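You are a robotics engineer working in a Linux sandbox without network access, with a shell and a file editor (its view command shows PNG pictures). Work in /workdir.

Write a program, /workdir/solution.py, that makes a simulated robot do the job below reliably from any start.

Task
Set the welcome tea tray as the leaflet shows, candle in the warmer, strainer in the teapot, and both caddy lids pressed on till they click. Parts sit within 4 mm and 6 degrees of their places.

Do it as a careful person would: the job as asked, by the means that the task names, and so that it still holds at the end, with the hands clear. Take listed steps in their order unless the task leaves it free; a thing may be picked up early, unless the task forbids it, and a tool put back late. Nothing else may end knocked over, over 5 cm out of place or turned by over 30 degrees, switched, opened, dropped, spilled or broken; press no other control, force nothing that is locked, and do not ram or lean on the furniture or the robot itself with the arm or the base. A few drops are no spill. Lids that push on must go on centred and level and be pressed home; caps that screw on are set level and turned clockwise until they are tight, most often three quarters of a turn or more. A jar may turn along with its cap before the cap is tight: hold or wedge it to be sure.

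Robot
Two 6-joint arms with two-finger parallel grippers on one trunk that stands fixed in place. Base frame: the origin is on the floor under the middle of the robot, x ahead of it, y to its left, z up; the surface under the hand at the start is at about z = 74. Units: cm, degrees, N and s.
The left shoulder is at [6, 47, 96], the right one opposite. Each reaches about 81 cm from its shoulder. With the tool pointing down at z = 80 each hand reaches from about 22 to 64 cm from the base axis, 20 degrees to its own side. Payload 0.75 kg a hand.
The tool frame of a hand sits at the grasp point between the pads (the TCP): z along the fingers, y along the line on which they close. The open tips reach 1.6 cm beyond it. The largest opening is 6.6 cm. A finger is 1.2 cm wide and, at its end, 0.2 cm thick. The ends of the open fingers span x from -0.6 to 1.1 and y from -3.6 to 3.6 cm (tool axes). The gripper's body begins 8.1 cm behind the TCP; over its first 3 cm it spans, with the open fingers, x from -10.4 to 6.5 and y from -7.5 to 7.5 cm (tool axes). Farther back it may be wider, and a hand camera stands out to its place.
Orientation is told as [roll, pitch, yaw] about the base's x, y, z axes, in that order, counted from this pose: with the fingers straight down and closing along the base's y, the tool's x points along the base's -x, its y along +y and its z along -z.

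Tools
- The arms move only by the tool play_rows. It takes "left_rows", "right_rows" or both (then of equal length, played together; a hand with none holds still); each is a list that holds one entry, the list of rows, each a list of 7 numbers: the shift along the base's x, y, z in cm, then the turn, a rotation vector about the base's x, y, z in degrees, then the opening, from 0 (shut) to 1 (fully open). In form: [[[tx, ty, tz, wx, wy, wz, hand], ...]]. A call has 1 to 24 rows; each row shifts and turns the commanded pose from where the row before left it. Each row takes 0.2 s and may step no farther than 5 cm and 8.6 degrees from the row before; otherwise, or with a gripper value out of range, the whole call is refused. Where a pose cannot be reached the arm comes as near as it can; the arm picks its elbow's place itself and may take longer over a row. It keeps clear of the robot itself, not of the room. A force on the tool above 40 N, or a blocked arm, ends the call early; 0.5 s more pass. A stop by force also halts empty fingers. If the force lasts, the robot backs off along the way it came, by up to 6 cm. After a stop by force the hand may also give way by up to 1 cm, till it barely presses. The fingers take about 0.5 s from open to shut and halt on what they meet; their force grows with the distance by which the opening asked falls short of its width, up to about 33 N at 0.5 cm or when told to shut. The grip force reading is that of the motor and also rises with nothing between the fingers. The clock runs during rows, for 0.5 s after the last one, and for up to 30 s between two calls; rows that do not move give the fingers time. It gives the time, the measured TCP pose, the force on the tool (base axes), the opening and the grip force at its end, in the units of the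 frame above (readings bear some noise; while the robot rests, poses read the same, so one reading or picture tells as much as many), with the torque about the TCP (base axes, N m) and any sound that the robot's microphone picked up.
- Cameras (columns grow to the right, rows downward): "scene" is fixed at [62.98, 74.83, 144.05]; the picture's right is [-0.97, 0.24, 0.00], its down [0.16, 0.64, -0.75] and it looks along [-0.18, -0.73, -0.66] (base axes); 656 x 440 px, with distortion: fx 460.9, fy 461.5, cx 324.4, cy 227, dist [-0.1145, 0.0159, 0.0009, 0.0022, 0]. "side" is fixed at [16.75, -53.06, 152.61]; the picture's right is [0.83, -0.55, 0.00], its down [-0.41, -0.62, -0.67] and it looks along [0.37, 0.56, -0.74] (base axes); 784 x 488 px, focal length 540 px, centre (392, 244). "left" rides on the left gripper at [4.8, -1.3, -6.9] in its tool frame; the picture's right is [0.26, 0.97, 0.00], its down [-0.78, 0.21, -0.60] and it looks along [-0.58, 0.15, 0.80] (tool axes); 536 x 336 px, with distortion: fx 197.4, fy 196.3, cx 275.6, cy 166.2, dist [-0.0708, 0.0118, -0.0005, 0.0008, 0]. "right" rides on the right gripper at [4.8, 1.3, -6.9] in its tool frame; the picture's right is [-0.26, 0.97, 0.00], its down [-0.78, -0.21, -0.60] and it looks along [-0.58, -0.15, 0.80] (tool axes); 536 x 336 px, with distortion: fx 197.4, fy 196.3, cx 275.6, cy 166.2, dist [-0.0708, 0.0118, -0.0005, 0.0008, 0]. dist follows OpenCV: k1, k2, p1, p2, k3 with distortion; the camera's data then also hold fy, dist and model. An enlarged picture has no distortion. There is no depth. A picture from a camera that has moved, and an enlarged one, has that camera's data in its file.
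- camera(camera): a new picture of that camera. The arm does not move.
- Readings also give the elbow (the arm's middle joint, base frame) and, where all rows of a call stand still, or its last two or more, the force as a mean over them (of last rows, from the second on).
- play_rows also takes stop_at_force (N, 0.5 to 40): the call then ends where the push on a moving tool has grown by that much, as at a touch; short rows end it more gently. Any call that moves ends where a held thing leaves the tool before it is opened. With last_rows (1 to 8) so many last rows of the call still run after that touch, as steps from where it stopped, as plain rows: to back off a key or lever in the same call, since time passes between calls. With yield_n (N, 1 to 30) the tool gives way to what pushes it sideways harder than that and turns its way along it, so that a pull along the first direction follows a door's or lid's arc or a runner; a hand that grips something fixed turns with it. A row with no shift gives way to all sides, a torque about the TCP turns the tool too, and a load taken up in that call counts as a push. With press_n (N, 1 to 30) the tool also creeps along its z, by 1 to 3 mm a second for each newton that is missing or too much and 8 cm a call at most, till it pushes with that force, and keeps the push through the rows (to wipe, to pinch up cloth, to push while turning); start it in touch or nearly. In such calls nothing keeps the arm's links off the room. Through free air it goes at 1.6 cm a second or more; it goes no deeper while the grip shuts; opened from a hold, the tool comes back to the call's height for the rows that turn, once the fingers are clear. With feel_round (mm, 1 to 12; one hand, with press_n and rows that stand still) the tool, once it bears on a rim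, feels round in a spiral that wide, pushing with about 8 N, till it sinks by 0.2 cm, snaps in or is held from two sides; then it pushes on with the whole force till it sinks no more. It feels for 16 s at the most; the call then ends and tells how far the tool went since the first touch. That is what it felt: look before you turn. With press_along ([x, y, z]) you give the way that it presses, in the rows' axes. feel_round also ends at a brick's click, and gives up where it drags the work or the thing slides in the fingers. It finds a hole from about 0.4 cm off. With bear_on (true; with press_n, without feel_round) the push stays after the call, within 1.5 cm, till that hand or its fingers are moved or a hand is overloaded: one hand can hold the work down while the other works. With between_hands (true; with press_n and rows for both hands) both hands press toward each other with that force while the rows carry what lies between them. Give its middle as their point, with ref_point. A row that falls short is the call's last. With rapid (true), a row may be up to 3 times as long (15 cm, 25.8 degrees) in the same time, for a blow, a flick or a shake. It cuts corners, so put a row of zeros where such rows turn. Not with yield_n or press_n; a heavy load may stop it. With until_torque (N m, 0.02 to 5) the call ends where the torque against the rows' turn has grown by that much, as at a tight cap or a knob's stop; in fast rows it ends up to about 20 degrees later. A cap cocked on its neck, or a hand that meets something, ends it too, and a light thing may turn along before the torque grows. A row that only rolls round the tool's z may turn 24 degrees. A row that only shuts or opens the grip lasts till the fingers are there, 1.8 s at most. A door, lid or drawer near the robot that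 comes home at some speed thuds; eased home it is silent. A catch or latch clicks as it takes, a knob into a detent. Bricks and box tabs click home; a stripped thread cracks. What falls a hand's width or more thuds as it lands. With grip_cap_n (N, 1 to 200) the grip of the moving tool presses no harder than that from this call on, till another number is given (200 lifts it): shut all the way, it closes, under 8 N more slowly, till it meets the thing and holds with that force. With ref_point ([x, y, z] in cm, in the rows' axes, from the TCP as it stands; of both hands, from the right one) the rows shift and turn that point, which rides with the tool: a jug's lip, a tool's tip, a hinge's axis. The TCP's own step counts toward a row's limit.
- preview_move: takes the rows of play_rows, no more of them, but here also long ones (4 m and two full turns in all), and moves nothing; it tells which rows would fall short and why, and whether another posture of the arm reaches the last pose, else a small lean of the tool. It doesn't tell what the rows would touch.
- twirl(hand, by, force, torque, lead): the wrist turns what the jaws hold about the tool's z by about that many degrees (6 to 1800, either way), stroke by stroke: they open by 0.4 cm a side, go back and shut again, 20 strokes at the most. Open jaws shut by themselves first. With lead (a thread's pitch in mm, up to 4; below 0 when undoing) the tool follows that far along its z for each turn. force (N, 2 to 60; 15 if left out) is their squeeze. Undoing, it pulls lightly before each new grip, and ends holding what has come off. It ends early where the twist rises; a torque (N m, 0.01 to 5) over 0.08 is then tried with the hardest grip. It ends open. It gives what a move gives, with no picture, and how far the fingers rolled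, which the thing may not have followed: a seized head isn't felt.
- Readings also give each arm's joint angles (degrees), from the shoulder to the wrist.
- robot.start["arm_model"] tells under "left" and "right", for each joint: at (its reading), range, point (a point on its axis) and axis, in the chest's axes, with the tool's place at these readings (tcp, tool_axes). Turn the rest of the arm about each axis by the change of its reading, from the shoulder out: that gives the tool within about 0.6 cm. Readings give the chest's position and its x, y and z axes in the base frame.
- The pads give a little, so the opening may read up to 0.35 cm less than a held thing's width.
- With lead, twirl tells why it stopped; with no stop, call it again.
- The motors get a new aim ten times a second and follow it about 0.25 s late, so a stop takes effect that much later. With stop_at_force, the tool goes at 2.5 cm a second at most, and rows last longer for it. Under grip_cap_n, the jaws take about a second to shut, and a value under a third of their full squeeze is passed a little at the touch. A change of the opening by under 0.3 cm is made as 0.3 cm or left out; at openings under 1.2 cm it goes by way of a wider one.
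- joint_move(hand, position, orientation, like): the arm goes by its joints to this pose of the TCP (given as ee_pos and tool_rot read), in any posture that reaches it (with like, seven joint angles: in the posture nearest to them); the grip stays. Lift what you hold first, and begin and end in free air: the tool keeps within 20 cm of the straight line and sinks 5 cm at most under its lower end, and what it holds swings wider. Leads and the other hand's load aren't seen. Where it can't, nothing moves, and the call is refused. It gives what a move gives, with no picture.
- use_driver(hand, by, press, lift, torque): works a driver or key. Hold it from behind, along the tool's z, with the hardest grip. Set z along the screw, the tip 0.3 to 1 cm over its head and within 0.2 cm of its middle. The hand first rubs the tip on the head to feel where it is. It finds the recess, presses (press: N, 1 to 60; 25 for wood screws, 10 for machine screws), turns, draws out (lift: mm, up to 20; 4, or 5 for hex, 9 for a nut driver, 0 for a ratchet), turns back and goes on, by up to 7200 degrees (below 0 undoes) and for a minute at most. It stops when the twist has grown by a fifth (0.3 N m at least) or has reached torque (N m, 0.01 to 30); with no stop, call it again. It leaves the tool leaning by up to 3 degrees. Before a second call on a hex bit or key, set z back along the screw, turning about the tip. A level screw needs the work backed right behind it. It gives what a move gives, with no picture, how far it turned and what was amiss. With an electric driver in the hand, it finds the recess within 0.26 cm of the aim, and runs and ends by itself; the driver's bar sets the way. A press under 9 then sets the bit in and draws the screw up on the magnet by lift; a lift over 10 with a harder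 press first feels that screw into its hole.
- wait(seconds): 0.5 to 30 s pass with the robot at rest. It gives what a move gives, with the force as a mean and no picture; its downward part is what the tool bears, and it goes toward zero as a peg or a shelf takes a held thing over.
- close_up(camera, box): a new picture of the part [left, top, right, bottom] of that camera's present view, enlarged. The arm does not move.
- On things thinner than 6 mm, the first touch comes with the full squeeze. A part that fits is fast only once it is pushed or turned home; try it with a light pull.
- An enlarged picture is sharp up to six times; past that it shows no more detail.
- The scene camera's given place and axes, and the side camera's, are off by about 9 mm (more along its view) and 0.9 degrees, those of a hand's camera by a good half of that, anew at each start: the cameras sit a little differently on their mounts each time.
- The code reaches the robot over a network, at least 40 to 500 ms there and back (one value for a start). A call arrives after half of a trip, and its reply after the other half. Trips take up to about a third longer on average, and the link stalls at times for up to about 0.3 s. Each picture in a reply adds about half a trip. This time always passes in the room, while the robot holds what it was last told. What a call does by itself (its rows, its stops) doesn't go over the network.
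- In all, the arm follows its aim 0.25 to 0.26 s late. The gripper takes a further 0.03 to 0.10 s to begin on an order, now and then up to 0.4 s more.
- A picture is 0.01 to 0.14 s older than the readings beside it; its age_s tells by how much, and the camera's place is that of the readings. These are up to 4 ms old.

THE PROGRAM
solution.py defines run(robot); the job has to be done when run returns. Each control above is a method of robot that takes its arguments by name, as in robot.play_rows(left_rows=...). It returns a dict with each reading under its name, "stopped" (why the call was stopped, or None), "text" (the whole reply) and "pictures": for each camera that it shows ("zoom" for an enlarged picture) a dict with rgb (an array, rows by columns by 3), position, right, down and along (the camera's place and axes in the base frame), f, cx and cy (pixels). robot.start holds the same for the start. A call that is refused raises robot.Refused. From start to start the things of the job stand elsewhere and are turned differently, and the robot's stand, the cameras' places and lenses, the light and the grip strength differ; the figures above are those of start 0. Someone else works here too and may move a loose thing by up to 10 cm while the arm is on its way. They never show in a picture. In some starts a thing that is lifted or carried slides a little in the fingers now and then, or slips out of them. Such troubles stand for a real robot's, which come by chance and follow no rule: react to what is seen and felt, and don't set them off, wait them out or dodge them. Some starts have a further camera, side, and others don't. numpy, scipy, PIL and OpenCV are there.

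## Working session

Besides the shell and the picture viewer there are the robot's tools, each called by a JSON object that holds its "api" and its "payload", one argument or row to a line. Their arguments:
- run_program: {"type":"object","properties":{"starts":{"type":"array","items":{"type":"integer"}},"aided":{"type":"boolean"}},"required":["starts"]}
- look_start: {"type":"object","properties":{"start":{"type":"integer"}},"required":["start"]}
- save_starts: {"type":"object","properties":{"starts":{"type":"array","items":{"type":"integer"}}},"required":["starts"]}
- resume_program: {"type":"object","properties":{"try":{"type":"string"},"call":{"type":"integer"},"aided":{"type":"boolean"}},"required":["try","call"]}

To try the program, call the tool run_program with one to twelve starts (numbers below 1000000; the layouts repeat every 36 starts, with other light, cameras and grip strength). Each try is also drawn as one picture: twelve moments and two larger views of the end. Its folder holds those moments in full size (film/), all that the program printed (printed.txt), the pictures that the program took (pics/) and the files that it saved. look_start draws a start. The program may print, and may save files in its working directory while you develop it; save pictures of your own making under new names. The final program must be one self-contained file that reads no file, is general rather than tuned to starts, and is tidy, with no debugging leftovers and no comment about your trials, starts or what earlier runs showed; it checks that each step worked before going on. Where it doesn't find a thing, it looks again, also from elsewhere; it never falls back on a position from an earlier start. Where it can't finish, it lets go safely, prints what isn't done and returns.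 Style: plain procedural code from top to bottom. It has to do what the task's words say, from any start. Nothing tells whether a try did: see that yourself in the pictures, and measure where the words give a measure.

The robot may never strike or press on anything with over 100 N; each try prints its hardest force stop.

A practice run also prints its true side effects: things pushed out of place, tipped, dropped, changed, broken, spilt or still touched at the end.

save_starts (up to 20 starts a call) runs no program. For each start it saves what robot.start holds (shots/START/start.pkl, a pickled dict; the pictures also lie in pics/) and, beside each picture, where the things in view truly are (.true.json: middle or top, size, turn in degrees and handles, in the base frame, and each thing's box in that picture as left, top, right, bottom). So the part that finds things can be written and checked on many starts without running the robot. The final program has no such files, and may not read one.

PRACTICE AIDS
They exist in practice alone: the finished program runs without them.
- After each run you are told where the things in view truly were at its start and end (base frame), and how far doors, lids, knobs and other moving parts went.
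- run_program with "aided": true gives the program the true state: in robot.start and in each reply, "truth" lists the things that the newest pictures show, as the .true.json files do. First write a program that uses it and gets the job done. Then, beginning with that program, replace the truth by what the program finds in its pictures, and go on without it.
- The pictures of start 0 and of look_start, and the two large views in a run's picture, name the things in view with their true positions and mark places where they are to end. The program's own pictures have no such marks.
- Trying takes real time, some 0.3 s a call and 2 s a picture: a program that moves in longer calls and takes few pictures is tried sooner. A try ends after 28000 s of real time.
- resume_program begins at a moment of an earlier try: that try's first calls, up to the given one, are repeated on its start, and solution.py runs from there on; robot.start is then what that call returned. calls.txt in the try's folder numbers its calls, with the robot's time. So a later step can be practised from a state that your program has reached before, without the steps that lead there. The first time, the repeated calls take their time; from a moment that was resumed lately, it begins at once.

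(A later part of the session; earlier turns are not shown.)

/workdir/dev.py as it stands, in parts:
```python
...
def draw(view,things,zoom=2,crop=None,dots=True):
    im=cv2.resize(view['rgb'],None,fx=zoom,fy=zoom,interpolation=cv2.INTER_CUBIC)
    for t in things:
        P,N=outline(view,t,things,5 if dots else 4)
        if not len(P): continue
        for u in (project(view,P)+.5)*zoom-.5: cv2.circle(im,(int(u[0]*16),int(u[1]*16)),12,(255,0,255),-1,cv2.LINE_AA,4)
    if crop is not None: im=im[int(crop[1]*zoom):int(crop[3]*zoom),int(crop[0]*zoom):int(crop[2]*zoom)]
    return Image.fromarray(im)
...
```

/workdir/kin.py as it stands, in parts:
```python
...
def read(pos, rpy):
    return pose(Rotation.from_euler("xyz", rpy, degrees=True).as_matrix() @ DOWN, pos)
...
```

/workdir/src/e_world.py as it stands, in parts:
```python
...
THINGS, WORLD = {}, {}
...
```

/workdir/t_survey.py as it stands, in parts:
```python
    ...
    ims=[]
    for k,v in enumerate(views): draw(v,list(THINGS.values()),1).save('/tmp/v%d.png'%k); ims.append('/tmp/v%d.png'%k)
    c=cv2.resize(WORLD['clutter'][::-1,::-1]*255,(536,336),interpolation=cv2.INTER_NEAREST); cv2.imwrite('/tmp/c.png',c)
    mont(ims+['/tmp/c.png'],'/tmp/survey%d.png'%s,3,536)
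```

View /tmp/survey1.png

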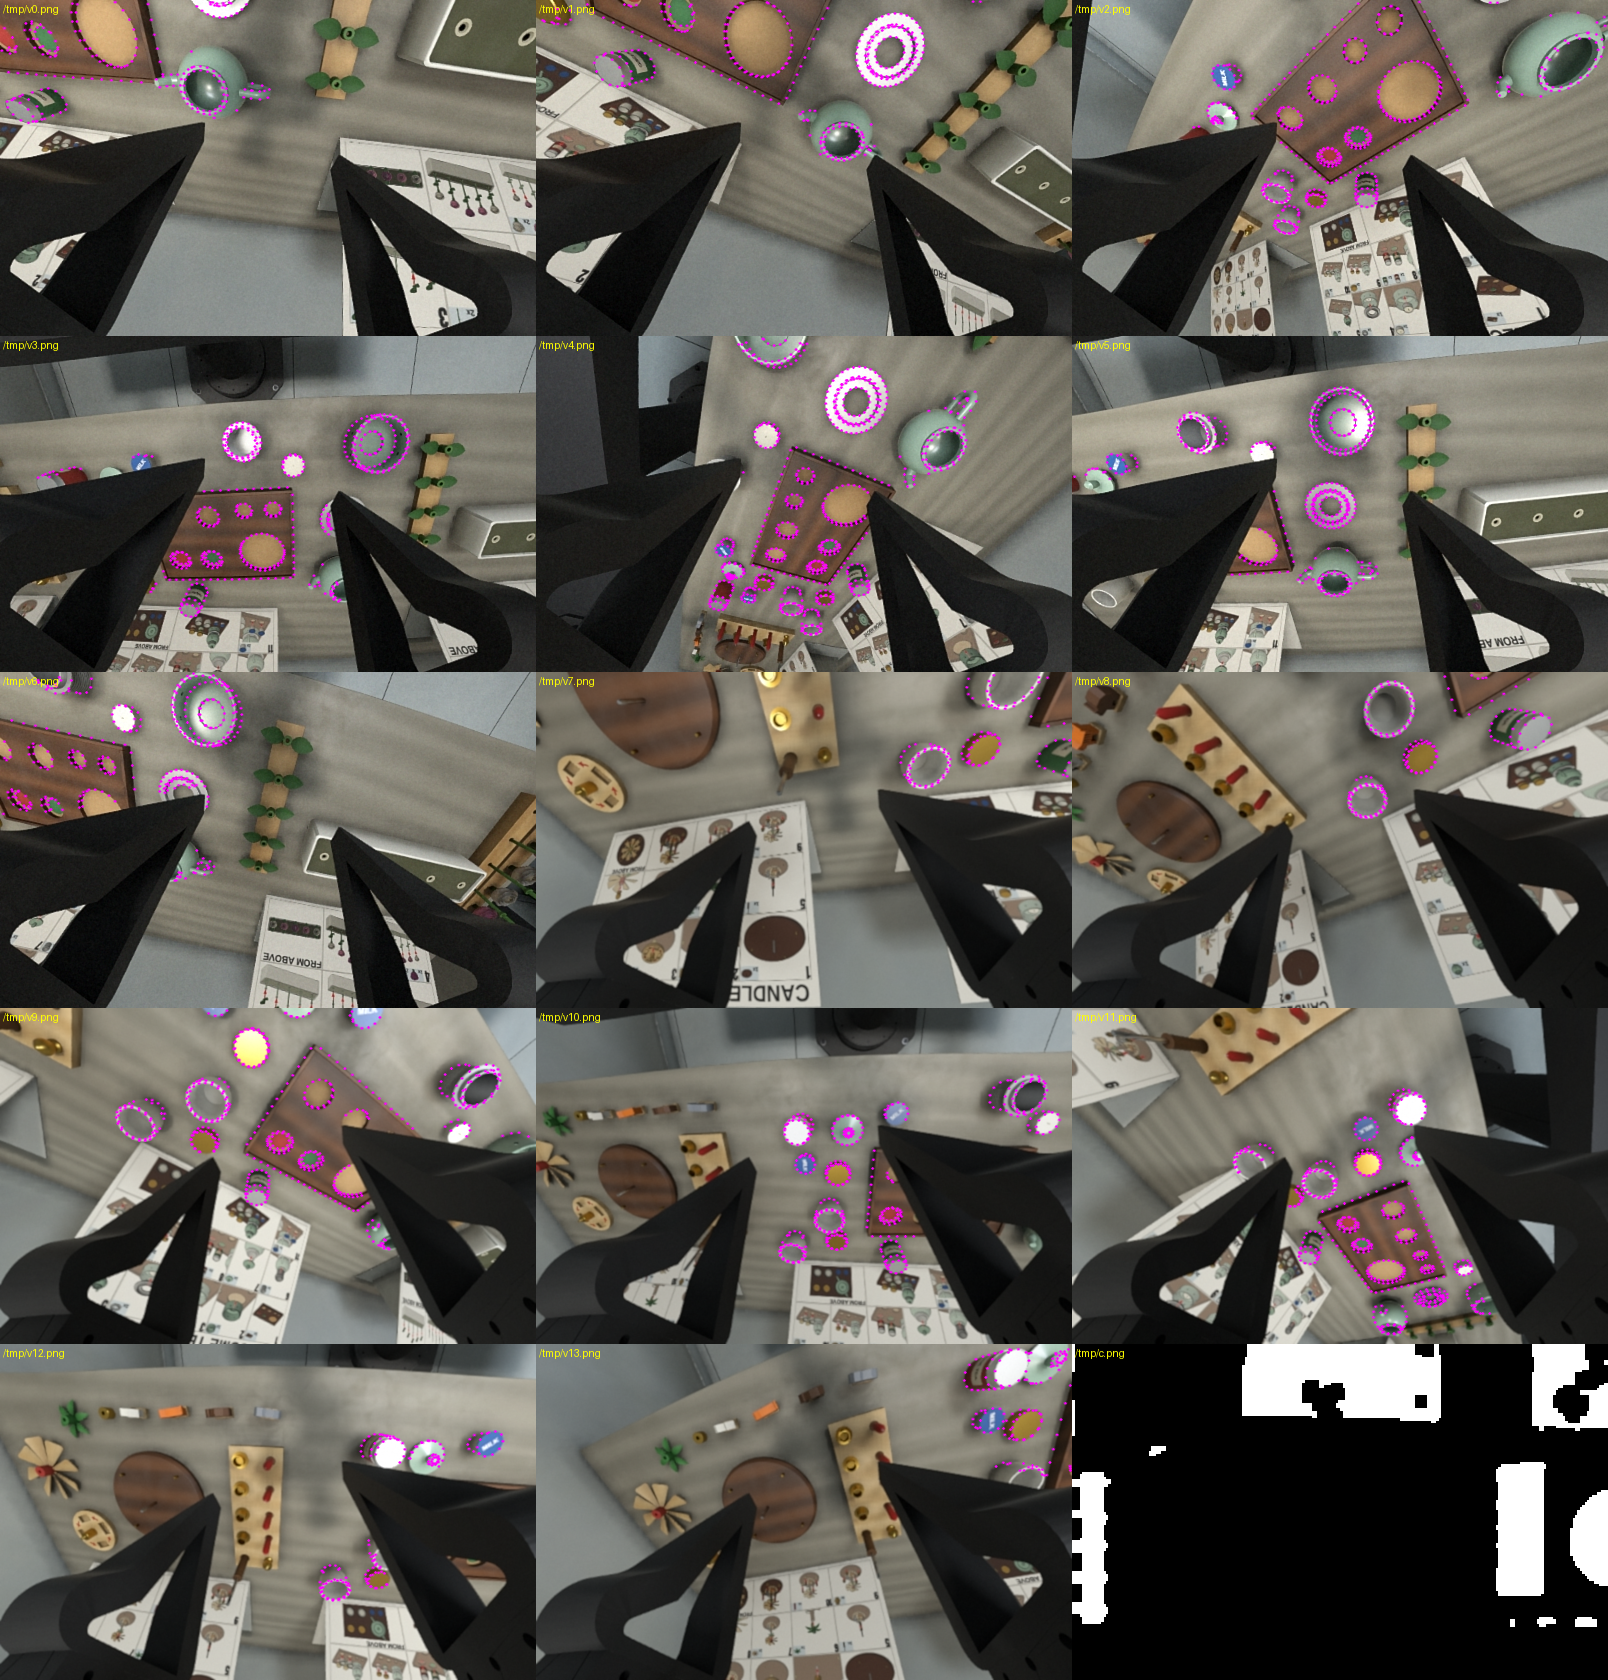

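```bash
cd /workdir; export OMP_NUM_THREADS=1 OPENBLAS_NUM_THREADS=1; python3 - <<'EOF'
s=open('t_survey.py').read()
s=s.replace("""draw(v,list(THINGS.values()),1).save('/tmp/v%d.png'%k); ims.append('/tmp/v%d.png'%k)""","ims.append(draw(v,list(THINGS.values()),1))").replace("; cv2.imwrite('/tmp/c.png',c)","").replace("['/tmp/c.png']","[Image.fromarray(c).convert('RGB')]")
open('t_survey.py','w').write(s)
EOF
cat mont.py; python3 t_survey.py runs/009_start12 > /tmp/a.txt & python3 t_survey.py runs/009_start19; wait; cat /tmp/a.txt; cat lay.py
```

```text
import sys
from PIL import Image, ImageDraw
def mont(files,out,cols=3,w=None,labels=None):
    ims=[Image.open(f).convert('RGB') if isinstance(f,str) else f for f in files]
    if w: ims=[i.resize((w,int(i.height*w/i.width)),Image.LANCZOS) for i in ims]
    W=max(i.width for i in ims);H=max(i.height for i in ims)
    rows=(len(ims)+cols-1)//cols
    M=Image.new('RGB',(W*cols,H*rows))
    d=ImageDraw.Draw(M)
    for k,i in enumerate(ims):
        M.paste(i,((k%cols)*W,(k//cols)*H))
        l=labels[k] if labels else (files[k] if isinstance(files[k],str) else str(k))
        d.text(((k%cols)*W+3,(k//cols)*H+3),l,fill=(255,255,0))
    M.save(out)
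if __name__=='__main__':
    mont(sys.argv[4:],sys.argv[1],int(sys.argv[2]),int(sys.argv[3]) or None)
runs/009_start19 cal 7.2 s [ 0.91 -1.04  0.49 -3.19 -1.1   1.51] [-0.49 -0.63  0.16  1.62 -1.02  1.98]
  map 5.4 s [ 0.69 -0.98  1.05 -2.97 -2.01  1.28] [-0.57 -0.44  0.02  1.66 -0.98  1.93]
   tray 0.61,0.26 y0.3 | warmer 0.44,0.46 | candle 0.49,0.22 | ring 0.46,0.46 | teapot 0.67,0.44 y-1.3 | strainer 0.49,0.39 | lid 0.44,0.46 | cup 1 0.66,0.14 | cup 2 0.57,0.18 | milk 1 0.41,0.25 | milk 2 0.55,0.16 | green 0.58,0.11 | red 0.60,0.12 | cap 1 0.64,0.24 | cap 2 0.47,0.22
   [0.72 0.8  0.86 0.86 0.86 0.8  0.77 0.91 0.87 0.82 0.91 0.88 0.89 0.86]
runs/009_start12 cal 6.9 s [-2.6   0.56 -1.12  1.29  2.55 -2.71] [-0.39 -0.14 -0.31  2.06 -3.35 -3.58]
  map 7.5 s [-2.08  0.09 -0.5   1.13  2.52 -1.61] [-0.13 -0.05 -0.45  1.84 -3.2  -3.6 ]
   tray 0.96,0.84 y1.2 | warmer 0.49,0.65 | candle 0.32,0.70 | ring 0.34,0.99 | teapot 0.75,0.57 y-12.3 | strainer 0.81,0.55 | lid 0.98,0.44 | cup 1 1.36,0.85 | cup 2 1.45,0.67 | milk 1 1.19,0.51 | milk 2 0.67,0.58 | green 1.57,0.34 | red 1.34,1.00 | cap 1 1.32,0.50 | cap 2 1.61,0.80
   [0.61 0.82 0.85 0.82 0.88 0.81 0.83 0.89 0.82 0.77 0.83 0.86 0.86 0.86]
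import json,glob,pickle,numpy as np
def things(s):
    T=[]
    for f in sorted(glob.glob(f'shots/{s}/pics/*.true.json')):
        for t in json.load(open(f))['things']:
            if not any(t['name']==u['name'] and np.allclose(t['centre'],u['centre']) for u in T): T.append(t)
    return T
if __name__=='__main__':
  import collections
  D=collections.defaultdict(list)
  for s in range(36):
    T=things(s); d=pickle.load(open(f'shots/{s}/start.pkl','rb'))
    tr=[t for t in T if t['name']=='welcome tea tray'][0]; tp=[t for t in T if t['name']=='green teapot'][0]
    print(s,len(T),tr['centre'],tr['yaw'],'pot',tp['centre'],tp['yaw'],d['pictures']['scene']['position'],d['pictures']['side']['position'] if 'side' in d['pictures'] else None, d['left_ee_pos'],d['right_ee_pos'],d['chest position'])
    for t in T: D[t['name']].append(t['centre']+t['size']+[t['yaw']])
  for k,v in D.items():
    v=np.array(v); print(k,len(v),v.min(0),v.max(0))
```

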